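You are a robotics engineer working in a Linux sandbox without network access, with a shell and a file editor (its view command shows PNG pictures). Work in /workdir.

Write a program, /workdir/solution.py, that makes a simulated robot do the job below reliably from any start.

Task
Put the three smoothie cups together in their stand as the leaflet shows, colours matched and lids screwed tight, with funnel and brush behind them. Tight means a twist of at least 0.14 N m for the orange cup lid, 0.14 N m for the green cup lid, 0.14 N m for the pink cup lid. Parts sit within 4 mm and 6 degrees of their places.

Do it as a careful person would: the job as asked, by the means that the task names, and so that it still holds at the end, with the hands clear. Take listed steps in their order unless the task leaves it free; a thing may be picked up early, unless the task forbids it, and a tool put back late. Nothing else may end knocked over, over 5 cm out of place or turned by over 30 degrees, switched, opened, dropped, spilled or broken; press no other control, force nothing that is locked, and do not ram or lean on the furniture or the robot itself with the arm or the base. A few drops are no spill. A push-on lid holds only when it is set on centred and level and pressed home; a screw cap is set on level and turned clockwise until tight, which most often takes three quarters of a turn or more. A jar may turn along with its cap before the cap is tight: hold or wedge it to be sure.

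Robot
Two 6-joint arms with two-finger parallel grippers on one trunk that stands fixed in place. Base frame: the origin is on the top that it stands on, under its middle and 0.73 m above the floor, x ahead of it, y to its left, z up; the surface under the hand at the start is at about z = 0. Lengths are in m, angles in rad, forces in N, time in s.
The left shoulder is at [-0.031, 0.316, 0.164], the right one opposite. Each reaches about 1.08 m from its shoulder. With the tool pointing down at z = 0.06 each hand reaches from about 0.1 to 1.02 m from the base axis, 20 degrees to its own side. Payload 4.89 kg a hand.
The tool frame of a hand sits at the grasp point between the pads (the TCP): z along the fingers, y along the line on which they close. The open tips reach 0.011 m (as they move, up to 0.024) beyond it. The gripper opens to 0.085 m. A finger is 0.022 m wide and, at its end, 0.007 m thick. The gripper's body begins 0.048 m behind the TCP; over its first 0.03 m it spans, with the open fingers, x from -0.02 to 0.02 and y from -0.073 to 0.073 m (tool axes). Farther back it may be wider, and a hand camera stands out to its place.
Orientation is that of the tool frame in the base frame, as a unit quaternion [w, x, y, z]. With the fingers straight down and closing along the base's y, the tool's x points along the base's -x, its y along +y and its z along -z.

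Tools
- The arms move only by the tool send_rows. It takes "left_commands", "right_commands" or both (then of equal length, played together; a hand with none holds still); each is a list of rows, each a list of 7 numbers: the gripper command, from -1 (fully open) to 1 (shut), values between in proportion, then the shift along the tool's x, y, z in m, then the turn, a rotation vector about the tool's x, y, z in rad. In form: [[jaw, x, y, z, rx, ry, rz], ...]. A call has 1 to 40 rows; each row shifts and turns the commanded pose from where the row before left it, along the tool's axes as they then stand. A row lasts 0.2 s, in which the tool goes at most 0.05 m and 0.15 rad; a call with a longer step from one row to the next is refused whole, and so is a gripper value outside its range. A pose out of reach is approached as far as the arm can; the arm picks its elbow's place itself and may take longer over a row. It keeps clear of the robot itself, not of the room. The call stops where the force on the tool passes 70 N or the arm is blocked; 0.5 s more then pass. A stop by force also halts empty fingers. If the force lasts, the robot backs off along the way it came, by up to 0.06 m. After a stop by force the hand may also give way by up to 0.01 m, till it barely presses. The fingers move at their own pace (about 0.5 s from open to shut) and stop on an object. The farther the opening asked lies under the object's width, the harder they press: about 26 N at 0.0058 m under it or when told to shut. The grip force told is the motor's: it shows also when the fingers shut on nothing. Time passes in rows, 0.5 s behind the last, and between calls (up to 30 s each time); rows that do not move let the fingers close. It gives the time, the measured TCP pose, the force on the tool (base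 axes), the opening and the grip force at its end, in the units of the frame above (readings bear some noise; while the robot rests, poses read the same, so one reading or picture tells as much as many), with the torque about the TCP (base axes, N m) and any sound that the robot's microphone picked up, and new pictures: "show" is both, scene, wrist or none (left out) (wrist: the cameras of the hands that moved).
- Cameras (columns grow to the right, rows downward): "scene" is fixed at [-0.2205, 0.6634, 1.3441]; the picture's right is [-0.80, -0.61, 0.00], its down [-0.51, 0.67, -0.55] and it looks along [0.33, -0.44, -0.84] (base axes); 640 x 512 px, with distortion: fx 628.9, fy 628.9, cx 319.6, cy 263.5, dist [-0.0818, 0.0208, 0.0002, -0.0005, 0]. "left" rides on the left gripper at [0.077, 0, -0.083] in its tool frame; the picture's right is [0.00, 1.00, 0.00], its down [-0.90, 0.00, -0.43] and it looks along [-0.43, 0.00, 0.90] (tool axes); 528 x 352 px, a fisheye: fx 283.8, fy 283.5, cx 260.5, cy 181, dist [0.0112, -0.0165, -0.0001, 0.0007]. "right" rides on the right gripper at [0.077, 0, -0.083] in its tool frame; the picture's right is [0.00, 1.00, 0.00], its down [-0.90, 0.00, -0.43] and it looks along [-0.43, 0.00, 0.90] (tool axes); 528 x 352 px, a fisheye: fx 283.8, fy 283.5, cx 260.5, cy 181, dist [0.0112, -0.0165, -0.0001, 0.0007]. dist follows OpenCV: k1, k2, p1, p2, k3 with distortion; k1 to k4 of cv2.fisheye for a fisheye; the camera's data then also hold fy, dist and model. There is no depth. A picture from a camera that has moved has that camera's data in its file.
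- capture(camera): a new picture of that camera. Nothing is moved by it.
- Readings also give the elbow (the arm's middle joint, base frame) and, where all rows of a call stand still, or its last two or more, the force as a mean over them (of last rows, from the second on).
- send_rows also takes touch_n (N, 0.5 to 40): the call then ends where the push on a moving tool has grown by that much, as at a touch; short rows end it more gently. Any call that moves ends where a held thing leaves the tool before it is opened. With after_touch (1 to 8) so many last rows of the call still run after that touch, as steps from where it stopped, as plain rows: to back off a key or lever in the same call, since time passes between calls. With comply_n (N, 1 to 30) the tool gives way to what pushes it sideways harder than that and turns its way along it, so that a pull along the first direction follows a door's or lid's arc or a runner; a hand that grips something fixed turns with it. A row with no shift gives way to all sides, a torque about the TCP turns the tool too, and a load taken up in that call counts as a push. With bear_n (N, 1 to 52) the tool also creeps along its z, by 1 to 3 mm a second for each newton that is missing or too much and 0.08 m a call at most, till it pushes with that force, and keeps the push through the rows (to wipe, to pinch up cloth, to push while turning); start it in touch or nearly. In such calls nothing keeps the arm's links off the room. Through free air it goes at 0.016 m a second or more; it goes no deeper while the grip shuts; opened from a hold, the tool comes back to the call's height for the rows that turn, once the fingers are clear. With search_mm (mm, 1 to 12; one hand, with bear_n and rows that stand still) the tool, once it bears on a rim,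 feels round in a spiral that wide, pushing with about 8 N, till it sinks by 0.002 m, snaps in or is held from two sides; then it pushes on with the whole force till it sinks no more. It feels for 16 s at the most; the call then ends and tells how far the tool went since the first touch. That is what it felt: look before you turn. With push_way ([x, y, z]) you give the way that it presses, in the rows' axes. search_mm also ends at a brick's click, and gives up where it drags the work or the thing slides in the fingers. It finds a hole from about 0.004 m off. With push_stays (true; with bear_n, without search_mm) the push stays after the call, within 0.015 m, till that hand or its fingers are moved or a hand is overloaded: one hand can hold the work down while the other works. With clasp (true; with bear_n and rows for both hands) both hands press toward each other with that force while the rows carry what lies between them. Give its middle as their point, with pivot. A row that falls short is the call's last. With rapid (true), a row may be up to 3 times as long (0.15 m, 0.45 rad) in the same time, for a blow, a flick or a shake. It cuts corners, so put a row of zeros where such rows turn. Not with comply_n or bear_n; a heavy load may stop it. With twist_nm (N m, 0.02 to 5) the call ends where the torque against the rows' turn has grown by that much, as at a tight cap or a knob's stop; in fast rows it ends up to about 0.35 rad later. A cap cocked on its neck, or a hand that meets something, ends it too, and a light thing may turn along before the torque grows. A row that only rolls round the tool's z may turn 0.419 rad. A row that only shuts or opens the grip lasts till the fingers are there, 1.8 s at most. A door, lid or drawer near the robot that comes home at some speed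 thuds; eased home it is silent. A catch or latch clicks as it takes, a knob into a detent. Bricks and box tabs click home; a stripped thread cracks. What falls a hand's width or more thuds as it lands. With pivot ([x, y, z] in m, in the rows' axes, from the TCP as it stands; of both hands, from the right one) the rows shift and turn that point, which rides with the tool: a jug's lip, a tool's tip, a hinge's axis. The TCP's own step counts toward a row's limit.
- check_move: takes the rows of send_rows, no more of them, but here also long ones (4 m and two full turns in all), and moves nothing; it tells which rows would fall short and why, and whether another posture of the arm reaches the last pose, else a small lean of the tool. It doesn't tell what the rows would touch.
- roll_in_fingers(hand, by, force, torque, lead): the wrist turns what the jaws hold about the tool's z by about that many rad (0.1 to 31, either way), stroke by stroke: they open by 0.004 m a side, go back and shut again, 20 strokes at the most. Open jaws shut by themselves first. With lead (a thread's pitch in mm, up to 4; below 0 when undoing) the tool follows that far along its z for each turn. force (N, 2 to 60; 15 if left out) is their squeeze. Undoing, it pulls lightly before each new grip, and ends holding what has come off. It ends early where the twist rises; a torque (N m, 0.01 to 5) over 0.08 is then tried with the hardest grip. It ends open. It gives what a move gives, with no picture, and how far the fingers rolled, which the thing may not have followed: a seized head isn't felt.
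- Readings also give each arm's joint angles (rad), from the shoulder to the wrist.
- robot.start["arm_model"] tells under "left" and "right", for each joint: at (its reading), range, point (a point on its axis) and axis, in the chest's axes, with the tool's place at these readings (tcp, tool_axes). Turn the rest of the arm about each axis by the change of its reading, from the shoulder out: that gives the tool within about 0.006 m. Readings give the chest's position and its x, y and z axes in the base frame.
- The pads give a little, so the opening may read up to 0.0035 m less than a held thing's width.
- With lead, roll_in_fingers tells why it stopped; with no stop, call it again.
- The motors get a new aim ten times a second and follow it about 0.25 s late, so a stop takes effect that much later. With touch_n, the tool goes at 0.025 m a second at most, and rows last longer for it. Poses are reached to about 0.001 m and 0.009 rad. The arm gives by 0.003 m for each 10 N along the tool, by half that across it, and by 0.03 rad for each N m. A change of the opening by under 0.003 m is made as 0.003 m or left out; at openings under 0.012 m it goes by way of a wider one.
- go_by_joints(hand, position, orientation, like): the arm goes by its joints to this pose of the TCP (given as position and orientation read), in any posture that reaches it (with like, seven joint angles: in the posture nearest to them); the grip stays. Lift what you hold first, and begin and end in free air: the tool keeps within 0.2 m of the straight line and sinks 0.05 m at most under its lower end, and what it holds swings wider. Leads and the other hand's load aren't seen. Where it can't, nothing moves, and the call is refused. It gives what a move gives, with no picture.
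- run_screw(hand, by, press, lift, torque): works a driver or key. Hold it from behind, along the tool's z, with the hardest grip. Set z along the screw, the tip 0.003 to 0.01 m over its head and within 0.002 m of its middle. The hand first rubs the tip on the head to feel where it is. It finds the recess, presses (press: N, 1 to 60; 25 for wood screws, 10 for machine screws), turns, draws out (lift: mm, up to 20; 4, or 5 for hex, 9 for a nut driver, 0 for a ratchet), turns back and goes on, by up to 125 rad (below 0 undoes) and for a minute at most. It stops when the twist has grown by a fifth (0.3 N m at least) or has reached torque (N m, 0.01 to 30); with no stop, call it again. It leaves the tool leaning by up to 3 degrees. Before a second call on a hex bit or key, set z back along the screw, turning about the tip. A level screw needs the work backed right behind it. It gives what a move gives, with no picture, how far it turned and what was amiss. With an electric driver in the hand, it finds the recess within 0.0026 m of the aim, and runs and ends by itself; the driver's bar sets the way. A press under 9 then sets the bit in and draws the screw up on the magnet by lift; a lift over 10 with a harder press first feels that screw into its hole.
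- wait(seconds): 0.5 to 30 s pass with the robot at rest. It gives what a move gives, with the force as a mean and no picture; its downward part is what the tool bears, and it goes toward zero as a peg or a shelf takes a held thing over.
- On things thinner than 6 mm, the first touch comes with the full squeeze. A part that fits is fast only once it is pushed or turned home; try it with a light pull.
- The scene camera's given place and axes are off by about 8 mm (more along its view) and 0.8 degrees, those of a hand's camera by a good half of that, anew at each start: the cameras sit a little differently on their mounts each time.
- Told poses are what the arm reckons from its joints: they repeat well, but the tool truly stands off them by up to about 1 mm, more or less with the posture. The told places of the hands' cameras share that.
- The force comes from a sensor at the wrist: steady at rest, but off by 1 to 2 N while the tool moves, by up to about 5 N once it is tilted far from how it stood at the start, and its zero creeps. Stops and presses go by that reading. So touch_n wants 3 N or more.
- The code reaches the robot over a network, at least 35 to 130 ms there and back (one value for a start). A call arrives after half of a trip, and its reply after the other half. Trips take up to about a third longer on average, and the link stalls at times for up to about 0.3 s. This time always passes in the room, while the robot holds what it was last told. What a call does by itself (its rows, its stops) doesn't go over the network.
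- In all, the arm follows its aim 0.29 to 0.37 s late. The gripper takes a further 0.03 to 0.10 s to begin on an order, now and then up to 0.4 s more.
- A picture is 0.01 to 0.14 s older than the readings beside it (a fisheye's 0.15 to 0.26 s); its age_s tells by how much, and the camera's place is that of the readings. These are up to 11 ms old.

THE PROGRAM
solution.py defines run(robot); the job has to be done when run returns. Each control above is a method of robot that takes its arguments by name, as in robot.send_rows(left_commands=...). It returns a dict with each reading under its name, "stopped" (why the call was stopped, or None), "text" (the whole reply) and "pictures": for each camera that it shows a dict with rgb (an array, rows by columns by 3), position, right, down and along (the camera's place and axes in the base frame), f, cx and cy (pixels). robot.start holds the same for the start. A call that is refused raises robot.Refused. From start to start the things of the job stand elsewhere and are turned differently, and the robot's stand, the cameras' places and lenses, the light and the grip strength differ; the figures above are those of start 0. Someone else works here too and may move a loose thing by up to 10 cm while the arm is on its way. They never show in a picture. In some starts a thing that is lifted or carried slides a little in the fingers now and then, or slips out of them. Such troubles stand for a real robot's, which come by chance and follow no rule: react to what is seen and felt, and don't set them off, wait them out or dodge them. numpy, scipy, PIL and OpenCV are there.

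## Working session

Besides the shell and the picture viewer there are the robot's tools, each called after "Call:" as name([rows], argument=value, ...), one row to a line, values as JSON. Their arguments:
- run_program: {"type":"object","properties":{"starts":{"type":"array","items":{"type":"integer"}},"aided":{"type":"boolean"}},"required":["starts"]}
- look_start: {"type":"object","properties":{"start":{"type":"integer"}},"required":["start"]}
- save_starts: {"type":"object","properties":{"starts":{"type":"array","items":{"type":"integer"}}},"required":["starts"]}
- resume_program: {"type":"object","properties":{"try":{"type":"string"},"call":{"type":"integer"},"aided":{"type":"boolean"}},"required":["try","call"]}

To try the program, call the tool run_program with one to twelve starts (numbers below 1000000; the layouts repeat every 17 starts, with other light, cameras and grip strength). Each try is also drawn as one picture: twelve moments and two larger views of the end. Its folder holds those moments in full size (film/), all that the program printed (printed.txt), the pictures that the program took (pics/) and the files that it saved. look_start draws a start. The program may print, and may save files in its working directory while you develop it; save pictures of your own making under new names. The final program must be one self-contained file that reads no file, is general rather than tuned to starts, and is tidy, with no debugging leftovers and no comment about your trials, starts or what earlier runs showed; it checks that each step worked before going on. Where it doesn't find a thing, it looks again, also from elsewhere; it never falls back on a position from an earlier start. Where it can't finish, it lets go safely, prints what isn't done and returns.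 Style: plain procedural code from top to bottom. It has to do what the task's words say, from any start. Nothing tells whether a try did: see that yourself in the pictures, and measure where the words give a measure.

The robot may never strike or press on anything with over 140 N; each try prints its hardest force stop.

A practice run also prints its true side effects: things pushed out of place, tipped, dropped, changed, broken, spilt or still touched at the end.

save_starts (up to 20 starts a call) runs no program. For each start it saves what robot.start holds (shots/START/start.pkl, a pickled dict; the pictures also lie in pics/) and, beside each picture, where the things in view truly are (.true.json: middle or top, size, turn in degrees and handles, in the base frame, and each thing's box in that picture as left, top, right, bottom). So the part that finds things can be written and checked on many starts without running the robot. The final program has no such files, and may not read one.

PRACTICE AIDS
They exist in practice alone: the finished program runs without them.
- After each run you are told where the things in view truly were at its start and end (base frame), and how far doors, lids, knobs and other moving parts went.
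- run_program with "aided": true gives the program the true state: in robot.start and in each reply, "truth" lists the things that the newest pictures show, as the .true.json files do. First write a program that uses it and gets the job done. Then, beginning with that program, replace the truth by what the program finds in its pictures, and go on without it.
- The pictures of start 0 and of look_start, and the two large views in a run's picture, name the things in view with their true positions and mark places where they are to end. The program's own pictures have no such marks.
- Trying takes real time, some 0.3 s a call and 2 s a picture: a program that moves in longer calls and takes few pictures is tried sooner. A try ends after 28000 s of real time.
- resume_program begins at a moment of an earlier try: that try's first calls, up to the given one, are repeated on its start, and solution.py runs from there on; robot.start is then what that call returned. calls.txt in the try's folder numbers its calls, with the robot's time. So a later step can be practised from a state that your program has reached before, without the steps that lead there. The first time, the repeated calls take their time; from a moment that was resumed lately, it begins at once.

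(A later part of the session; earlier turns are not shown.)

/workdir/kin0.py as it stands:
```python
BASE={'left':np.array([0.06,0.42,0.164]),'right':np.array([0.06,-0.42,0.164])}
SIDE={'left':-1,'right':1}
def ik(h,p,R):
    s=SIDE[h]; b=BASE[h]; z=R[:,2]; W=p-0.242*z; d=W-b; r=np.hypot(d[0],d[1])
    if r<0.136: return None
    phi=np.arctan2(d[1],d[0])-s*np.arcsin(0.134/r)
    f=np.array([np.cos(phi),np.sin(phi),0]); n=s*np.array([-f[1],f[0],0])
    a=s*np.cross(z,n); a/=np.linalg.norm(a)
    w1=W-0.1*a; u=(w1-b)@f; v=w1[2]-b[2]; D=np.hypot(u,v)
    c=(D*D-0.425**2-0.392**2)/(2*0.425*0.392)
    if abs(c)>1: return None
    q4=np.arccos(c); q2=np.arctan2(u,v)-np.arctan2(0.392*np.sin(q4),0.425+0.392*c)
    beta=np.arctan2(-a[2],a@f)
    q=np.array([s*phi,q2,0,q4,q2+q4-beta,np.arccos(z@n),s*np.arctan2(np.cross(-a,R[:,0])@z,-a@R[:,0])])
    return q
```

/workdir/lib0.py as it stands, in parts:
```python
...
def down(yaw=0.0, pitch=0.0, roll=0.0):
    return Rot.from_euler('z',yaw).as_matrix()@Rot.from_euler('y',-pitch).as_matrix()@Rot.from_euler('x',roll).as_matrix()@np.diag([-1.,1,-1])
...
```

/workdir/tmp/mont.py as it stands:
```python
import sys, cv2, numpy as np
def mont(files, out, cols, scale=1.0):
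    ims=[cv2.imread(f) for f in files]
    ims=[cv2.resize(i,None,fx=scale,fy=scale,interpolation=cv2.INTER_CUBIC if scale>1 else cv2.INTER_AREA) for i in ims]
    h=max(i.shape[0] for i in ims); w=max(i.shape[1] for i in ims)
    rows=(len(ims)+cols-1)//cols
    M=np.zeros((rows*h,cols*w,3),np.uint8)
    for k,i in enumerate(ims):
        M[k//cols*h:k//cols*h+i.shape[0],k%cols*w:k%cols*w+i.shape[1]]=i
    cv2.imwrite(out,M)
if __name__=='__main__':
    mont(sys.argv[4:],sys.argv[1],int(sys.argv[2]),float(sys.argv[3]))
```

View /workdir/tmp/a.png

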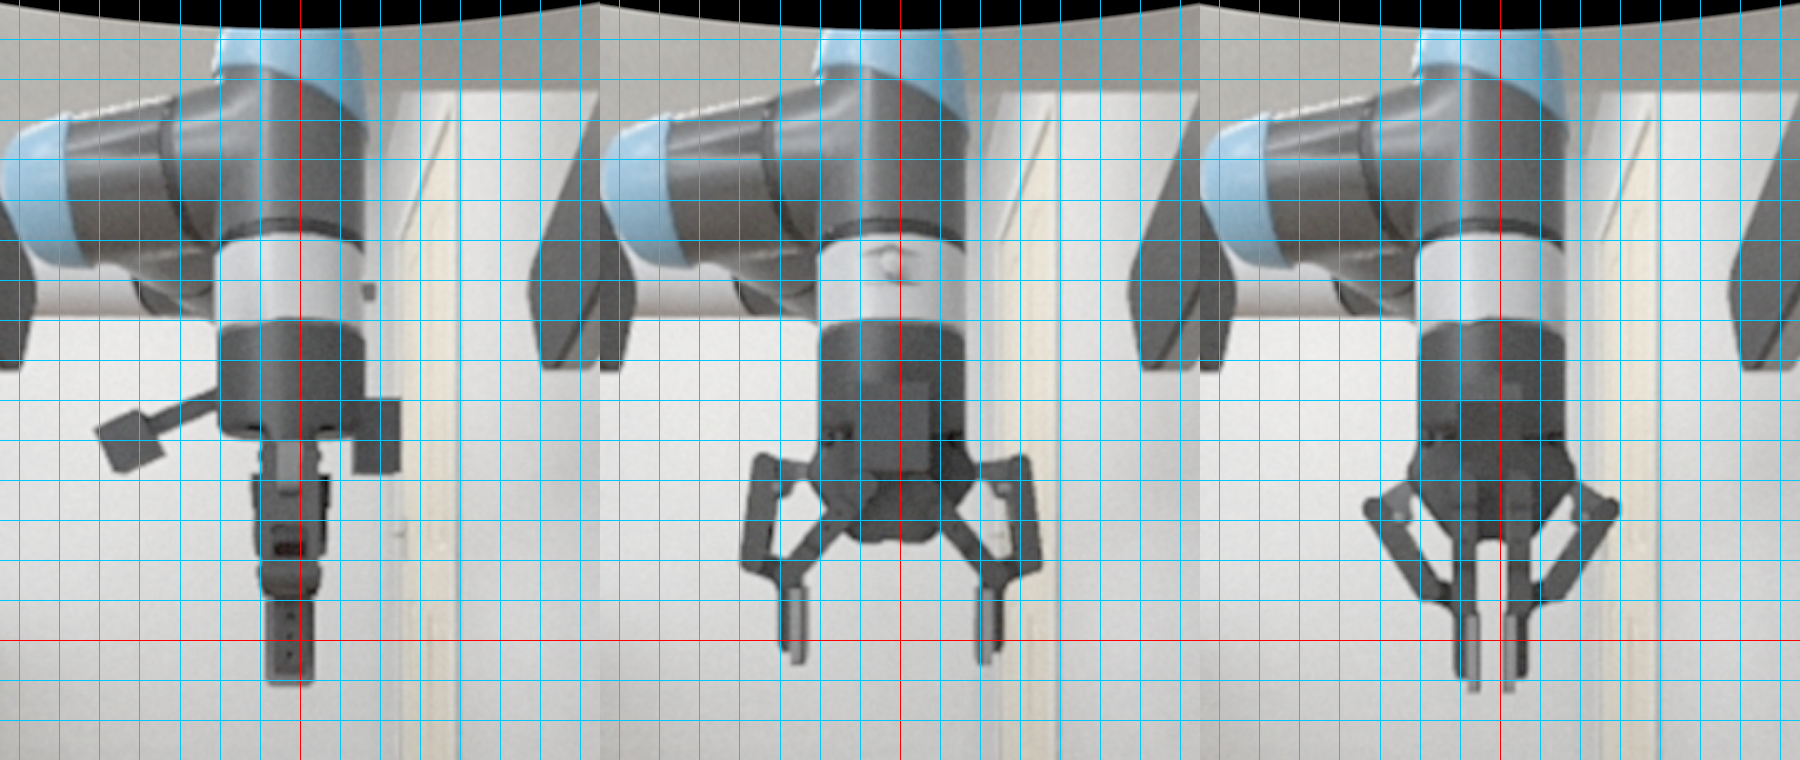

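```bash
cd /workdir; cat > tmp/g2.py <<'E'
import sys; sys.path.insert(0,'/workdir')
import pickle,numpy as np,re
from lib0 import *
exec(open('kin0.py').read())
C=pickle.load(open('runs/010_start0/chk.pkl','rb'))
np.set_printoptions(precision=3,suppress=True,linewidth=200)
out=[]
for h,p,yaw,pitch,o,t,d in C:
    R=down(yaw,pitch); q=ik(h,p,R); b=BASE[h]
    m=re.search(r'short by ([0-9.]+) m and ([0-9.]+)',t)
    sh=float(m.group(1)) if m else 0
    kind='body' if 'body' in t else 'ok' if 'every' in t else re.search(r'joint \d',t).group(0)
    u=(o-p)/np.linalg.norm(o-p)
    ps=p+u*sh; qs=ik(h,ps,R)
    out.append((kind,h,np.hypot(*(ps-b)[:2]),ps[2],pitch,yaw,sh,qs))
for k in sorted(out,key=lambda a:(a[0],a[4],a[3],a[2])):
    if k[0]!='ok' or k[2]<0.165: print(k[0],k[1][0],'r %.3f z %.2f pitch %.2f yaw %.2f short %.3f'%k[2:7],k[7])
import pickle
s=pickle.load(open('shots/0/start.pkl','rb'))
for h in ('left','right'): print([j['range'] for j in s['arm_model'][h]['joints']] if 'joints' in s['arm_model'][h] else s['arm_model'][h])
E
python3 tmp/g2.py
```

```text
body l r 0.237 z 0.04 pitch 0.00 yaw 1.34 short 0.036 [ 0.472 -0.492  0.     2.776  2.285  1.571  1.81 ]
body l r 0.237 z 0.04 pitch 0.00 yaw -1.96 short 0.052 [ 0.86  -0.49   0.     2.776  2.286  1.571 -1.105]
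body l r 0.238 z 0.04 pitch 0.00 yaw 1.88 short 0.057 [-0.331 -0.489  0.     2.775  2.286  1.571  1.546]
body r r 0.238 z 0.04 pitch 0.00 yaw -0.45 short 0.017 [-0.195 -0.487  0.     2.775  2.287  1.571  0.254]
body l r 0.238 z 0.04 pitch 0.00 yaw 3.46 short 0.097 [-0.763 -0.484  0.     2.774  2.29   1.571  2.7  ]
body l r 0.239 z 0.04 pitch 0.00 yaw 1.62 short 0.078 [-0.582 -0.483  0.     2.774  2.29   1.571  1.042]
body r r 0.239 z 0.04 pitch 0.00 yaw 2.52 short 0.022 [-0.048 -0.483  0.     2.773  2.29   1.571 -2.567]
body l r 0.239 z 0.04 pitch 0.00 yaw 1.98 short 0.037 [-0.73  -0.483  0.     2.773  2.291  1.571  1.253]
body l r 0.239 z 0.04 pitch 0.00 yaw -0.18 short 0.059 [-0.989 -0.481  0.     2.773  2.292  1.571 -1.165]
body r r 0.239 z 0.04 pitch 0.00 yaw 0.46 short 0.068 [ 0.132 -0.48   0.     2.773  2.292  1.571 -0.325]
body l r 0.239 z 0.04 pitch 0.00 yaw 2.54 short 0.011 [-1.274 -0.48   0.     2.772  2.293  1.571  1.266]
body r r 0.239 z 0.04 pitch 0.00 yaw -0.78 short 0.081 [ 0.184 -0.48   0.     2.772  2.293  1.571  0.967]
body l r 0.239 z 0.04 pitch 0.00 yaw 1.09 short 0.019 [-0.895 -0.479  0.     2.772  2.293  1.571  0.195]
body l r 0.239 z 0.04 pitch 0.00 yaw 1.20 short 0.085 [-1.456 -0.479  0.     2.772  2.293  1.571 -0.26 ]
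body l r 0.240 z 0.04 pitch 0.00 yaw 2.39 short 0.099 [-1.455 -0.477  0.     2.772  2.294  1.571  0.937]
body r r 0.195 z 0.10 pitch 0.00 yaw -1.14 short 0.008 [-0.286 -0.939  0.     2.697  1.758  1.571  0.855]
body l r 0.199 z 0.10 pitch 0.00 yaw 1.49 short 0.025 [-0.587 -0.915  0.     2.694  1.779  1.571  0.901]
body l r 0.200 z 0.10 pitch 0.00 yaw 0.48 short 0.007 [-1.149 -0.906  0.     2.693  1.788  1.571 -0.674]
body r r 0.201 z 0.10 pitch 0.00 yaw 1.58 short 0.024 [-0.78  -0.897  0.     2.692  1.795  1.571 -2.365]
body r r 0.204 z 0.10 pitch 0.00 yaw -2.80 short 0.015 [-0.665 -0.876  0.     2.689  1.813  1.571  2.139]
body r r 0.206 z 0.10 pitch 0.00 yaw 0.71 short 0.051 [ 0.148 -0.865  0.     2.688  1.823  1.571 -0.566]
body r r 0.207 z 0.10 pitch 0.00 yaw -0.65 short 0.037 [-0.037 -0.857  0.     2.686  1.83   1.571  0.612]
body l r 0.211 z 0.10 pitch 0.00 yaw 0.95 short 0.017 [-0.435 -0.832  0.     2.683  1.85   1.571  0.515]
body r r 0.211 z 0.10 pitch 0.00 yaw -2.47 short 0.031 [-0.867 -0.831  0.     2.682  1.852  1.571  1.606]
body r r 0.211 z 0.10 pitch 0.00 yaw -1.51 short 0.011 [ 0.184 -0.828  0.     2.682  1.853  1.571  1.698]
body r r 0.212 z 0.10 pitch 0.00 yaw 1.13 short 0.047 [-0.612 -0.825  0.     2.681  1.857  1.571 -1.745]
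body r r 0.219 z 0.10 pitch 0.00 yaw -0.51 short 0.006 [-0.229 -0.776  0.     2.672  1.896  1.571  0.277]
body l r 0.220 z 0.10 pitch 0.00 yaw 0.98 short 0.024 [-0.854 -0.771  0.     2.671  1.9    1.571  0.127]
body r r 0.183 z 0.17 pitch 0.00 yaw -2.60 short 0.020 [-0.086 -1.038  0.     2.527  1.489  1.571  2.512]
body r r 0.186 z 0.17 pitch 0.00 yaw -2.46 short 0.015 [-0.045 -1.021  0.     2.526  1.505  1.571  2.419]
body l r 0.187 z 0.17 pitch 0.00 yaw 0.96 short 0.018 [-1.744 -1.012  0.     2.525  1.513  1.571 -0.781]
body l r 0.190 z 0.17 pitch 0.00 yaw 3.81 short 0.049 [-1.576 -0.999  0.     2.524  1.525  1.571  2.235]
body l r 0.195 z 0.17 pitch 0.00 yaw -2.17 short 0.005 [ 0.128 -0.968  0.     2.521  1.553  1.571 -2.045]
body r r 0.204 z 0.17 pitch 0.00 yaw 0.43 short 0.018 [-0.923 -0.922  0.     2.515  1.593  1.571 -1.354]
body l r 0.191 z 0.30 pitch 0.00 yaw -0.25 short 0.024 [-0.869 -0.916  0.     2.178  1.262  1.571 -1.121]
body r r 0.195 z 0.30 pitch 0.00 yaw 0.47 short 0.038 [-0.801 -0.903  0.     2.177  1.274  1.571 -1.267]
body r r 0.177 z 0.04 pitch 0.20 yaw -2.38 short 0.015 [ 0.262 -0.617  0.     2.771  1.978  1.666  2.65 ]
body l r 0.178 z 0.04 pitch 0.20 yaw 3.56 short 0.005 [-0.845 -0.614  0.     2.769  1.972  1.653  2.725]
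body r r 0.182 z 0.04 pitch 0.20 yaw -2.36 short 0.067 [-0.056 -0.573  0.     2.773  2.066  1.72   2.309]
body l r 0.197 z 0.04 pitch 0.20 yaw 3.07 short 0.047 [-1.108 -0.512  0.     2.773  2.183  1.755  1.973]
body r r 0.202 z 0.04 pitch 0.20 yaw -1.34 short 0.023 [ 0.531 -0.493  0.     2.773  2.221  1.762  1.874]
body r r 0.179 z 0.10 pitch 0.20 yaw -1.74 short 0.026 [-0.242 -0.869  0.     2.705  1.851  1.77   1.496]
body l r 0.180 z 0.10 pitch 0.20 yaw 3.09 short 0.029 [-1.439 -0.829  0.     2.691  1.846  1.77   1.65 ]
body l r 0.167 z 0.17 pitch 0.20 yaw 1.90 short 0.019 [ 0.763 -0.867  0.     2.474  1.429  1.662  2.672]
body r r 0.168 z 0.17 pitch 0.20 yaw -3.16 short 0.056 [-0.553 -0.859  0.     2.474  1.442  1.672  2.615]
body r r 0.168 z 0.17 pitch 0.20 yaw -1.71 short 0.031 [-0.135 -0.957  0.     2.532  1.575  1.771  1.571]
body r r 0.135 z 0.30 pitch 0.20 yaw -2.94 short 0.018 [-0.712 -0.938  0.     2.16   1.099  1.729  2.235]
body l r 0.149 z 0.30 pitch 0.20 yaw 2.71 short 0.020 [-0.937 -0.931  0.     2.181  1.21   1.767  1.774]
body r r 0.148 z 0.04 pitch 0.35 yaw -2.93 short 0.044 [-0.641 -0.572  0.     2.772  1.965  1.833  2.316]
body l r 0.158 z 0.04 pitch 0.35 yaw 1.75 short 0.015 [ 0.407 -0.533  0.     2.772  2.041  1.861  2.183]
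body r r 0.153 z 0.10 pitch 0.35 yaw -2.41 short 0.017 [-0.475 -0.777  0.     2.677  1.77   1.897  1.959]
body r r 0.153 z 0.10 pitch 0.35 yaw -1.45 short 0.036 [ 0.527 -0.766  0.     2.671  1.762  1.891  2.001]
body l r 0.157 z 0.10 pitch 0.35 yaw 3.13 short 0.014 [-0.672 -0.666  0.     2.612  1.671  1.79   2.486]
body r r 0.159 z 0.10 pitch 0.35 yaw -1.93 short 0.026 [ 0.247 -0.693  0.     2.638  1.742  1.857  2.203]
body r r 0.159 z 0.10 pitch 0.35 yaw -2.16 short 0.057 [ 0.15  -0.67   0.     2.622  1.71   1.826  2.345]
body l r 0.149 z 0.17 pitch 0.35 yaw 2.59 short 0.032 [-0.257 -0.785  0.     2.466  1.435  1.823  2.36 ]
body l r 0.149 z 0.17 pitch 0.35 yaw 3.24 short 0.037 [-0.923 -0.786  0.     2.466  1.437  1.825  2.351]
body r r 0.172 z 0.04 pitch 0.50 yaw -1.22 short 0.070 [ 0.681 -0.37   0.     2.775  2.229  2.041  1.945]
body r r 0.131 z 0.10 pitch 0.50 yaw -1.40 short 0.010 [ 0.701 -0.697  0.     2.663  1.694  1.996  2.163]
body l r 0.139 z 0.10 pitch 0.50 yaw 2.24 short 0.023 [ 0.283 -0.566  0.     2.584  1.6    1.852  2.584]
body r r 0.143 z 0.10 pitch 0.50 yaw -1.37 short 0.024 [ 0.462 -0.752  0.     2.71   1.818  2.052  1.866]
body l r 0.133 z 0.17 pitch 0.50 yaw 2.97 short 0.009 [-0.938 -0.796  0.     2.508  1.474  2.014  2.087]
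body l r 0.134 z 0.17 pitch 0.50 yaw 3.60 short 0.029 [-1.584 -0.8    0.     2.511  1.479  2.018  2.07 ]
body r r 0.135 z 0.17 pitch 0.50 yaw -2.22 short 0.034 [ 0.237 -0.678  0.     2.438  1.359  1.878  2.521]
joint 6 r r 0.191 z 0.17 pitch 0.00 yaw -4.06 short 0.019 [-1.048 -0.993  0.     2.523  1.53   1.571  3.011]
joint 6 r r 0.143 z 0.04 pitch 0.20 yaw -4.16 short 0.033 [-1.287 -0.984  0.     2.821  1.644  1.624  2.878]
joint 6 l r 0.150 z 0.04 pitch 0.20 yaw 3.67 short 0.025 [-0.81  -0.891  0.     2.813  1.73   1.627  2.863]
joint 6 r r 0.154 z 0.17 pitch 0.20 yaw -3.04 short 0.003 [-0.369 -0.938  0.     2.484  1.368  1.661  2.678]
joint 6 r r 0.184 z 0.17 pitch 0.20 yaw -3.41 short 0.004 [-0.586 -0.792  0.     2.456  1.473  1.632  2.832]
joint 6 r r 0.127 z 0.30 pitch 0.20 yaw -2.96 short 0.008 [-0.383 -0.979  0.     2.149  1.001  1.678  2.585]
joint 6 l r 0.202 z 0.30 pitch 0.20 yaw 3.22 short 0.007 [-0.317 -0.707  0.     2.1    1.198  1.618  2.907]
joint 6 r r 0.166 z 0.04 pitch 0.35 yaw -3.62 short 0.060 [-0.381 -0.682  0.     2.766  1.735  1.537 -3.048]
joint 6 l r 0.193 z 0.04 pitch 0.35 yaw 2.76 short 0.072 [ 0.442 -0.443  0.     2.694  1.901  1.55  -3.085]
joint 6 r r 0.138 z 0.10 pitch 0.35 yaw -2.98 short 0.026 [-0.139 -0.828  0.     2.634  1.47   1.671  2.862]
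joint 6 l r 0.103 z 0.30 pitch 0.35 yaw 4.11 short 0.002 [-1.583 -0.925  0.     2.141  0.927  1.77   2.555]
joint 6 l r 0.139 z 0.30 pitch 0.35 yaw 2.99 short 0.016 [-0.208 -0.801  0.     2.114  0.984  1.692  2.801]
joint 6 l r 0.127 z 0.04 pitch 0.50 yaw 4.60 short 0.021 [-1.751 -0.53   0.     2.734  1.723  1.712  2.879]
joint 6 r r 0.175 z 0.04 pitch 0.50 yaw -2.63 short 0.007 [ 0.235 -0.273  0.     2.619  1.863  1.704  2.894]
joint 6 r r 0.133 z 0.10 pitch 0.50 yaw -4.00 short 0.027 [-1.05  -0.696  0.     2.606  1.418  1.663  2.972]
joint 6 r r 0.134 z 0.10 pitch 0.50 yaw -2.88 short 0.023 [-0.018 -0.636  0.     2.591  1.472  1.706  2.891]
joint 6 l r 0.138 z 0.10 pitch 0.50 yaw 2.32 short 0.017 [ 0.473 -0.595  0.     2.58   1.512  1.736  2.831]
joint 6 l r 0.158 z 0.17 pitch 0.50 yaw 3.16 short 0.045 [-0.105 -0.658  0.     2.409  1.252  1.612  3.066]
joint 6 l r 0.161 z 0.30 pitch 0.50 yaw 2.83 short 0.007 [-0.001 -0.601  0.     2.059  0.979  1.718  2.867]
ok r r 0.145 z 0.30 pitch 0.00 yaw 1.92 short 0.000 [-0.187 -1.127  0.     2.176  1.049  1.571 -2.105]
ok r r 0.157 z 0.30 pitch 0.00 yaw 1.87 short 0.000 [-0.141 -1.062  0.     2.181  1.12   1.571 -2.012]
ok l r 0.159 z 0.30 pitch 0.00 yaw -2.24 short 0.000 [-0.645 -1.054  0.     2.182  1.128  1.571 -2.889]
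ok l r 0.101 z 0.30 pitch 0.20 yaw 1.88 short 0.000 [-0.074 -1.112  0.     2.178  1.019  1.765  1.81 ]
ok l r 0.102 z 0.30 pitch 0.20 yaw 3.89 short 0.000 [-1.962 -1.097  0.     2.173  1.005  1.758  1.932]
ok l r 0.117 z 0.30 pitch 0.20 yaw 1.06 short 0.000 [ 0.453 -1.082  0.     2.197  1.126  1.77   1.513]
ok r r 0.128 z 0.30 pitch 0.20 yaw -1.22 short 0.000 [-0.025 -1.098  0.     2.214  1.19   1.757  1.187]
ok l r 0.144 z 0.30 pitch 0.20 yaw 2.67 short 0.000 [-0.347 -0.902  0.     2.153  1.114  1.717  2.331]
ok l r 0.150 z 0.30 pitch 0.20 yaw 1.83 short 0.000 [-0.442 -0.986  0.     2.205  1.255  1.768  1.388]
ok l r 0.146 z 0.04 pitch 0.35 yaw 2.30 short 0.000 [ 0.184 -0.572  0.     2.758  1.906  1.783  2.511]
ok r r 0.157 z 0.10 pitch 0.35 yaw -2.60 short 0.000 [-0.667 -0.759  0.     2.674  1.787  1.898  1.951]
ok l r 0.161 z 0.10 pitch 0.35 yaw 3.43 short 0.000 [-1.163 -0.666  0.     2.624  1.728  1.837  2.298]
ok r r 0.151 z 0.17 pitch 0.35 yaw -2.28 short 0.000 [-0.518 -0.903  0.     2.532  1.56   1.914  1.773]
ok r r 0.158 z 0.17 pitch 0.35 yaw -1.45 short 0.000 [ 0.316 -0.871  0.     2.527  1.585  1.914  1.778]
ok l r 0.134 z 0.30 pitch 0.35 yaw 1.50 short 0.000 [ 0.841 -0.811  0.     2.136  1.077  1.82   2.371]
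ok l r 0.138 z 0.30 pitch 0.35 yaw 2.56 short 0.000 [-0.575 -0.852  0.     2.17   1.172  1.89   2.01 ]
ok l r 0.163 z 0.30 pitch 0.35 yaw 3.57 short 0.000 [-1.387 -0.739  0.     2.131  1.185  1.855  2.213]
ok r r 0.126 z 0.04 pitch 0.50 yaw -2.23 short 0.000 [ 0.342 -0.472  0.     2.728  1.824  1.83   2.634]
ok l r 0.138 z 0.04 pitch 0.50 yaw 2.38 short 0.000 [ 0.007 -0.418  0.     2.725  1.93   1.907  2.447]
ok l r 0.152 z 0.04 pitch 0.50 yaw 1.83 short 0.000 [ 0.819 -0.346  0.     2.67   1.875  1.8    2.701]
ok l r 0.141 z 0.10 pitch 0.50 yaw 2.76 short 0.000 [-0.222 -0.557  0.     2.58   1.601  1.846  2.598]
ok r r 0.144 z 0.10 pitch 0.50 yaw -2.45 short 0.000 [-0.316 -0.622  0.     2.638  1.73   1.987  2.199]
ok l r 0.150 z 0.10 pitch 0.50 yaw 1.05 short 0.000 [ 1.179 -0.572  0.     2.612  1.717  1.96   2.294]
ok l r 0.160 z 0.10 pitch 0.50 yaw 2.18 short 0.000 [ 0.257 -0.484  0.     2.559  1.679  1.885  2.503]
ok l r 0.112 z 0.30 pitch 0.50 yaw 2.51 short 0.000 [-0.033 -0.757  0.     2.125  0.961  1.87   2.542]
ok r r 0.116 z 0.30 pitch 0.50 yaw -1.37 short 0.000 [ 0.459 -0.906  0.     2.219  1.174  2.053  1.864]
ok r r 0.124 z 0.30 pitch 0.50 yaw -2.16 short 0.000 [ 0.098 -0.752  0.     2.141  1.056  1.951  2.322]
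ok r r 0.148 z 0.30 pitch 0.50 yaw -2.73 short 0.000 [-0.209 -0.639  0.     2.087  1.029  1.852  2.584]
{'at': [0.71663, 0.13491, 0.0, 1.43623, 1.57097, 1.57132, 0.71593], 'range': [[-2.96706, 2.96706], [-1.65806, 1.95477], [0.0, 0.0], [0.03491, 2.86234], [-1.15192, 4.76475], [-2.96706, 2.96706], [-3.05433, 3.05433]], 'point': [[0.06, 0.42, 0.0], [-0.0306, 0.3159, 0.0], [-0.0306, 0.3159, 0.0], [0.0985, 0.3772, 0.4212], [0.3941, 0.1197, 0.421], [0.3107, 0.0239, 0.421], [0.3861, -0.0417, 0.321]], 'axis': [[0.0, 0.0, -1.0], [0.6569, 0.754, 0.0], [0.0, 0.0, 0.0], [0.6569, 0.754, 0.0], [-0.6569, -0.754, 0.0], [0.754, -0.6569, -0.0001], [-0.0003, -0.0004, 1.0]], 'slides': [False, False, False, False, False, False, False], 'tcp': [0.3861, -0.0417, 0.179], 'tool_axes': [[-1.0, 0.0007, -0.0003], [0.0007, 1.0, 0.0004], [0.0003, 0.0004, -1.0]]}
{'at': [-0.33824, -0.44087, 0.0, 1.97379, 1.53188, 1.5701, -0.33877], 'range': [[-2.96706, 2.96706], [-1.65806, 1.95477], [0.0, 0.0], [0.03491, 2.86234], [-1.15192, 4.76475], [-2.96706, 2.96706], [-3.05433, 3.05433]], 'point': [[0.06, -0.42, 0.0], [0.1058, -0.2898, 0.0], [0.1058, -0.2898, 0.0], [-0.1087, -0.3532, 0.3844], [0.2608, -0.4832, 0.3993], [0.3029, -0.3634, 0.3993], [0.3972, -0.3965, 0.2992]], 'axis': [[0.0, 0.0, 1.0], [0.3318, 0.9433, 0.0], [0.0, 0.0, 0.0], [0.3318, 0.9433, 0.0], [-0.3318, -0.9433, 0.0], [-0.9433, 0.3318, 0.001], [-0.0007, 0.0009, -1.0]], 'slides': [False, False, False, False, False, False, False], 'tcp': [0.3971, -0.3964, 0.1571], 'tool_axes': [[-1.0, -0.0005, 0.0007], [-0.0005, 1.0, 0.0009], [-0.0007, 0.0009, -1.0]]}
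```

```bash
cd /workdir; ls shots/0 shots/0/pics; cat > tmp/lay.py <<'E'
import json,glob,pickle,numpy as np
LAY={}
for s in range(17):
    T={}
    for f in glob.glob(f'/workdir/shots/{s}/pics/*.true.json'):
        j=json.load(open(f))
        for t in (j if isinstance(j,list) else j.get('things',j)):
            k=t['name']
            if k=='mixing grid': k+=' %.2f %.2f'%tuple(t['centre'][:2])
            T[k]=t
    LAY[s]=T
if __name__=='__main__':
    print(json.dumps(list(LAY[0].values())[0]))
    for s,T in LAY.items():
        print(s,'; '.join('%s (%.3f,%.3f)'%(k.replace('smoothie ','').replace(' cup lid',' lid')[:12],*t['centre'][:2]) for k,t in sorted(T.items()) if 'tray' not in k))
E
python3 tmp/lay.py
```

```text
shots/0:
pics
start.pkl

shots/0/pics:
000_left.json
000_left.png
000_left.true.json
000_right.json
000_right.png
000_right.true.json
000_scene.json
000_scene.png
000_scene.true.json
{"name": "smoothie cup stand", "centre": [0.284, 0.099, 0.026], "size": [0.27, 0.152, 0.051], "yaw": -87.0, "tilt": 0, "foot_top_z": [0.0, 0.051], "box": [260, -18, 452, 107]}
0 filling funn (0.256,0.315); green lid (0.330,-0.142); green cup (0.411,0.316); green straw (0.211,-0.270); mixing grid  (0.146,0.299); mixing grid  (0.310,0.526); mixing grid  (0.324,0.411); orange lid (0.308,-0.351); orange cup (0.411,0.416); orange straw (0.225,-0.131); pink lid (0.369,-0.251); pink cup (0.410,0.516); pink straw (0.218,-0.201); cup leaflet (0.599,0.078); cup stand (0.284,0.099); straw brush (0.204,-0.340)
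1 filling funn (0.226,0.323); green lid (0.298,-0.120); green cup (0.355,0.315); green straw (0.189,-0.257); mixing grid  (0.109,0.284); mixing grid  (0.255,0.525); mixing grid  (0.272,0.406); orange lid (0.291,-0.330); orange cup (0.371,0.403); orange straw (0.193,-0.117); pink lid (0.345,-0.227); pink cup (0.355,0.515); pink straw (0.191,-0.187); cup stand (0.289,0.092); straw brush (0.186,-0.327)
2 filling funn (0.250,0.215); green lid (0.330,-0.237); green cup (0.413,0.196); green straw (0.221,-0.373); mixing grid  (0.089,0.254); mixing grid  (0.305,0.295); mixing grid  (0.305,0.425); orange lid (0.338,-0.458); orange cup (0.390,0.294); orange straw (0.225,-0.233); pink lid (0.377,-0.343); pink cup (0.405,0.415); pink straw (0.223,-0.303); cup leaflet (0.584,0.001); cup stand (0.247,-0.002); straw brush (0.219,-0.443)
3 filling funn (0.263,0.198); green lid (0.308,-0.227); green cup (0.405,0.215); green straw (0.222,-0.380); mixing grid  (0.094,0.250); mixing grid  (0.305,0.295); mixing grid  (0.317,0.401); orange lid (0.335,-0.435); orange cup (0.405,0.315); orange straw (0.204,-0.241); pink lid (0.371,-0.324); pink cup (0.405,0.415); pink straw (0.213,-0.310); cup stand (0.280,0.000); straw brush (0.231,-0.449)
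4 filling funn (0.288,0.435); green lid (0.323,-0.012); green cup (0.405,0.444); green straw (0.218,-0.152); mixing grid  (0.222,0.526); mixing grid  (0.303,0.522); mixing grid  (0.300,0.652); orange lid (0.323,-0.222); orange cup (0.402,0.544); orange straw (0.218,-0.012); pink lid (0.373,-0.117); pink cup (0.400,0.644); pink straw (0.218,-0.082); cup stand (0.259,0.213); straw brush (0.218,-0.222)
5 filling funn (0.200,0.315); green lid (0.297,-0.146); green cup (0.336,0.332); green straw (0.187,-0.282); mixing grid  (0.098,0.258); mixing grid  (0.255,0.395); mixing grid  (0.255,0.525); orange lid (0.285,-0.341); orange cup (0.355,0.415); orange straw (0.192,-0.142); pink lid (0.343,-0.253); pink cup (0.355,0.515); pink straw (0.189,-0.212); cup leaflet (0.545,0.025); cup stand (0.257,0.092); straw brush (0.184,-0.352)
6 feed hopper (0.465,0.608); filling funn (0.254,0.420); green lid (0.314,-0.046); green cup (0.409,0.415); green straw (0.212,-0.188); mixing grid  (0.249,0.565); mixing grid  (0.312,0.498); mixing grid  (0.315,0.628); orange lid (0.319,-0.256); orange cup (0.412,0.515); orange straw (0.209,-0.048); pink lid (0.367,-0.150); pink cup (0.415,0.615); pink straw (0.211,-0.118); cup stand (0.336,0.195); straw brush (0.214,-0.258)
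7 feed hopper (0.465,0.608); filling funn (0.250,0.415); green lid (0.346,-0.054); green cup (0.405,0.415); green straw (0.218,-0.174); mixing grid  (0.148,0.505); mixing grid  (0.305,0.495); mixing grid  (0.305,0.625); orange lid (0.310,-0.261); orange cup (0.405,0.515); orange straw (0.242,-0.036); pink lid (0.377,-0.166); pink cup (0.405,0.615); pink straw (0.230,-0.105); cup stand (0.294,0.186); straw brush (0.207,-0.243)
8 filling funn (0.250,0.318); green lid (0.332,-0.144); green cup (0.405,0.320); green straw (0.218,-0.278); mixing grid  (0.161,0.302); mixing grid  (0.303,0.529); mixing grid  (0.319,0.420); orange lid (0.318,-0.354); orange cup (0.404,0.420); orange straw (0.227,-0.138); pink lid (0.375,-0.252); pink cup (0.403,0.520); pink straw (0.222,-0.208); cup leaflet (0.607,0.104); cup stand (0.316,0.088); straw brush (0.214,-0.347)
9 filling funn (0.223,0.353); green lid (0.284,-0.078); green cup (0.355,0.365); green straw (0.182,-0.236); mixing grid  (0.100,0.541); mixing grid  (0.255,0.445); mixing grid  (0.262,0.548); orange lid (0.291,-0.299); orange cup (0.355,0.465); orange straw (0.172,-0.097); pink lid (0.334,-0.191); pink cup (0.355,0.565); pink straw (0.177,-0.166); cup stand (0.263,0.134); straw brush (0.186,-0.306)
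10 filling funn (0.254,0.318); green lid (0.324,-0.134); green cup (0.409,0.315); green straw (0.207,-0.264); mixing grid  (0.092,0.315); mixing grid  (0.310,0.397); mixing grid  (0.313,0.527); orange lid (0.305,-0.343); orange cup (0.411,0.415); orange straw (0.220,-0.124); pink lid (0.364,-0.243); pink cup (0.413,0.515); pink straw (0.213,-0.194); cup stand (0.335,0.066); straw brush (0.200,-0.333)
11 filling funn (0.289,0.402); green lid (0.326,-0.022); green cup (0.421,0.416); green straw (0.211,-0.154); mixing grid  (0.145,0.584); mixing grid  (0.305,0.495); mixing grid  (0.305,0.625); orange lid (0.311,-0.231); orange cup (0.405,0.515); orange straw (0.221,-0.015); pink lid (0.385,-0.134); pink cup (0.392,0.621); pink straw (0.216,-0.084); cup stand (0.302,0.204); straw brush (0.206,-0.224)
12 filling funn (0.252,0.427); green lid (0.339,-0.038); green cup (0.407,0.425); green straw (0.223,-0.197); mixing grid  (0.244,0.572); mixing grid  (0.310,0.636); mixing grid  (0.325,0.505); orange lid (0.331,-0.263); orange cup (0.408,0.525); orange straw (0.218,-0.057); pink lid (0.377,-0.156); pink cup (0.407,0.637); pink straw (0.221,-0.127); cup stand (0.271,0.178); straw brush (0.226,-0.267)
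13 filling funn (0.261,0.334); green lid (0.331,-0.146); green cup (0.416,0.338); green straw (0.216,-0.278); mixing grid  (0.148,0.266); mixing grid  (0.314,0.416); mixing grid  (0.310,0.545); orange lid (0.316,-0.355); orange cup (0.413,0.438); orange straw (0.226,-0.138); pink lid (0.373,-0.254); pink cup (0.411,0.538); pink straw (0.221,-0.208); cup stand (0.338,0.083); straw brush (0.211,-0.348)
14 filling funn (0.250,0.415); green lid (0.334,-0.036); green cup (0.405,0.415); green straw (0.233,-0.179); mixing grid  (0.105,0.602); mixing grid  (0.305,0.495); mixing grid  (0.305,0.625); orange lid (0.340,-0.246); orange cup (0.407,0.504); orange straw (0.229,-0.039); pink lid (0.387,-0.139); pink cup (0.405,0.615); pink straw (0.231,-0.109); cup stand (0.250,0.188); straw brush (0.235,-0.249)
15 filling funn (0.250,0.415); green lid (0.335,-0.032); green cup (0.403,0.387); green straw (0.224,-0.167); mixing grid  (0.151,0.517); mixing grid  (0.305,0.495); mixing grid  (0.322,0.590); orange lid (0.326,-0.241); orange cup (0.408,0.505); orange straw (0.230,-0.027); pink lid (0.380,-0.139); pink cup (0.405,0.615); pink straw (0.227,-0.097); cup stand (0.279,0.189); straw brush (0.221,-0.237)
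16 filling funn (0.232,0.322); green lid (0.295,-0.124); green cup (0.361,0.338); green straw (0.179,-0.256); mixing grid  (0.198,0.485); mixing grid  (0.259,0.403); mixing grid  (0.275,0.502); orange lid (0.279,-0.333); orange cup (0.362,0.438); orange straw (0.190,-0.116); pink lid (0.336,-0.232); pink cup (0.364,0.538); pink straw (0.185,-0.186); cup stand (0.225,0.110); straw brush (0.174,-0.325)
```

```bash
cd /workdir; python3 -c "
import sys; sys.path.insert(0,'tmp')
from lay import *
for s,T in LAY.items():
    for k,t in T.items():
        if 'hopper' in k or 'tray' in k or 'leaflet' in k or 'stand' in k: print(s,{a:b for a,b in t.items() if a!='box'})
"; python3 tmp/mont.py tmp/a.png 3 1.0 shots/6/pics/000_scene.png shots/7/pics/000_scene.png shots/14/pics/000_scene.png shots/6/pics/000_left.png shots/7/pics/000_left.png shots/14/pics/000_left.png
```

```text
0 {'name': 'smoothie cup stand', 'centre': [0.284, 0.099, 0.026], 'size': [0.27, 0.152, 0.051], 'yaw': -87.0, 'tilt': 0, 'foot_top_z': [0.0, 0.051]}
0 {'name': 'smoothie cup leaflet', 'centre': [0.599, 0.078, 0.133], 'size': [0.42, 0.193, 0.265], 'yaw': -88.0, 'tilt': 0, 'foot_top_z': [0.0, 0.265]}
1 {'name': 'smoothie cup stand', 'centre': [0.289, 0.092, 0.026], 'size': [0.27, 0.152, 0.051], 'yaw': -91.0, 'tilt': 0, 'foot_top_z': [0.0, 0.051]}
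1 {'name': 'smoothie cup fittings tray', 'centre': [0.285, -0.225, 0.025], 'size': [0.32, 0.28, 0.05], 'yaw': -92.0, 'tilt': 0, 'foot_top_z': [0.0, 0.05]}
2 {'name': 'smoothie cup stand', 'centre': [0.247, -0.002, 0.026], 'size': [0.27, 0.152, 0.051], 'yaw': -93.0, 'tilt': 0, 'foot_top_z': [0.0, 0.051]}
2 {'name': 'smoothie cup leaflet', 'centre': [0.584, 0.001, 0.133], 'size': [0.42, 0.193, 0.265], 'yaw': -90.0, 'tilt': 0, 'foot_top_z': [0.0, 0.265]}
3 {'name': 'smoothie cup stand', 'centre': [0.28, 0.0, 0.026], 'size': [0.27, 0.152, 0.051], 'yaw': -90.0, 'tilt': 0, 'foot_top_z': [0.0, 0.051]}
3 {'name': 'smoothie cup fittings tray', 'centre': [0.312, -0.332, 0.025], 'size': [0.32, 0.28, 0.05], 'yaw': -82.0, 'tilt': 0, 'foot_top_z': [0.0, 0.05]}
4 {'name': 'smoothie cup stand', 'centre': [0.259, 0.213, 0.026], 'size': [0.27, 0.152, 0.051], 'yaw': -97.0, 'tilt': 0, 'foot_top_z': [0.0, 0.051]}
4 {'name': 'smoothie cup fittings tray', 'centre': [0.313, -0.117, 0.025], 'size': [0.32, 0.28, 0.05], 'yaw': -90.0, 'tilt': 0, 'foot_top_z': [0.0, 0.05]}
5 {'name': 'smoothie cup stand', 'centre': [0.257, 0.092, 0.026], 'size': [0.27, 0.152, 0.051], 'yaw': -84.0, 'tilt': 0, 'foot_top_z': [0.0, 0.051]}
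5 {'name': 'smoothie cup leaflet', 'centre': [0.545, 0.025, 0.133], 'size': [0.42, 0.193, 0.265], 'yaw': -91.0, 'tilt': 0, 'foot_top_z': [0.0, 0.265]}
6 {'name': 'smoothie cup stand', 'centre': [0.336, 0.195, 0.026], 'size': [0.27, 0.152, 0.051], 'yaw': -92.0, 'tilt': 0, 'foot_top_z': [0.0, 0.051]}
6 {'name': 'feed hopper', 'centre': [0.465, 0.608, 0.767], 'size': [0.11, 0.11, 0.044], 'yaw': 90.0, 'tilt': 0, 'foot_top_z': [0.745, 0.789]}
7 {'name': 'smoothie cup stand', 'centre': [0.294, 0.186, 0.026], 'size': [0.27, 0.152, 0.051], 'yaw': -97.0, 'tilt': 0, 'foot_top_z': [0.0, 0.051]}
7 {'name': 'feed hopper', 'centre': [0.465, 0.608, 0.767], 'size': [0.11, 0.11, 0.044], 'yaw': 90.0, 'tilt': 0, 'foot_top_z': [0.745, 0.789]}
8 {'name': 'smoothie cup stand', 'centre': [0.316, 0.088, 0.026], 'size': [0.27, 0.152, 0.051], 'yaw': -101.0, 'tilt': 0, 'foot_top_z': [0.0, 0.051]}
8 {'name': 'smoothie cup leaflet', 'centre': [0.607, 0.104, 0.133], 'size': [0.42, 0.193, 0.265], 'yaw': -87.0, 'tilt': 0, 'foot_top_z': [0.0, 0.265]}
9 {'name': 'smoothie cup stand', 'centre': [0.263, 0.134, 0.026], 'size': [0.27, 0.152, 0.051], 'yaw': -87.0, 'tilt': 0, 'foot_top_z': [0.0, 0.051]}
9 {'name': 'smoothie cup fittings tray', 'centre': [0.274, -0.195, 0.025], 'size': [0.32, 0.28, 0.05], 'yaw': -86.0, 'tilt': 0, 'foot_top_z': [0.0, 0.05]}
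10 {'name': 'smoothie cup stand', 'centre': [0.335, 0.066, 0.026], 'size': [0.27, 0.152, 0.051], 'yaw': 3.0, 'tilt': 0, 'foot_top_z': [0.0, 0.051]}
10 {'name': 'smoothie cup parts tray', 'centre': [0.336, 0.417, 0.005], 'size': [0.32, 0.28, 0.009], 'yaw': -91.0, 'tilt': 0, 'foot_top_z': [0.0, 0.009]}
11 {'name': 'smoothie cup stand', 'centre': [0.302, 0.204, 0.026], 'size': [0.27, 0.152, 0.051], 'yaw': -91.0, 'tilt': 0, 'foot_top_z': [0.0, 0.051]}
11 {'name': 'smoothie cup parts tray', 'centre': [0.33, 0.515, 0.005], 'size': [0.32, 0.28, 0.009], 'yaw': -90.0, 'tilt': 0, 'foot_top_z': [0.0, 0.009]}
12 {'name': 'smoothie cup stand', 'centre': [0.271, 0.178, 0.026], 'size': [0.27, 0.152, 0.051], 'yaw': -98.0, 'tilt': 0, 'foot_top_z': [0.0, 0.051]}
12 {'name': 'smoothie cup parts tray', 'centre': [0.333, 0.526, 0.005], 'size': [0.32, 0.28, 0.009], 'yaw': -91.0, 'tilt': 0, 'foot_top_z': [0.0, 0.009]}
13 {'name': 'smoothie cup stand', 'centre': [0.338, 0.083, 0.026], 'size': [0.27, 0.152, 0.051], 'yaw': -80.0, 'tilt': 0, 'foot_top_z': [0.0, 0.051]}
13 {'name': 'smoothie cup fittings tray', 'centre': [0.313, -0.25, 0.025], 'size': [0.32, 0.28, 0.05], 'yaw': -94.0, 'tilt': 0, 'foot_top_z': [0.0, 0.05]}
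14 {'name': 'smoothie cup stand', 'centre': [0.25, 0.188, 0.026], 'size': [0.27, 0.152, 0.051], 'yaw': -88.0, 'tilt': 0, 'foot_top_z': [0.0, 0.051]}
14 {'name': 'smoothie cup fittings tray', 'centre': [0.327, -0.141, 0.025], 'size': [0.32, 0.28, 0.05], 'yaw': -88.0, 'tilt': 0, 'foot_top_z': [0.0, 0.05]}
15 {'name': 'smoothie cup stand', 'centre': [0.279, 0.189, 0.026], 'size': [0.27, 0.152, 0.051], 'yaw': -94.0, 'tilt': 0, 'foot_top_z': [0.0, 0.051]}
15 {'name': 'smoothie cup parts tray', 'centre': [0.33, 0.515, 0.005], 'size': [0.32, 0.28, 0.009], 'yaw': -90.0, 'tilt': 0, 'foot_top_z': [0.0, 0.009]}
16 {'name': 'smoothie cup stand', 'centre': [0.225, 0.11, 0.026], 'size': [0.27, 0.152, 0.051], 'yaw': -96.0, 'tilt': 0, 'foot_top_z': [0.0, 0.051]}
16 {'name': 'smoothie cup fittings tray', 'centre': [0.277, -0.228, 0.025], 'size': [0.32, 0.28, 0.05], 'yaw': -94.0, 'tilt': 0, 'foot_top_z': [0.0, 0.05]}
```

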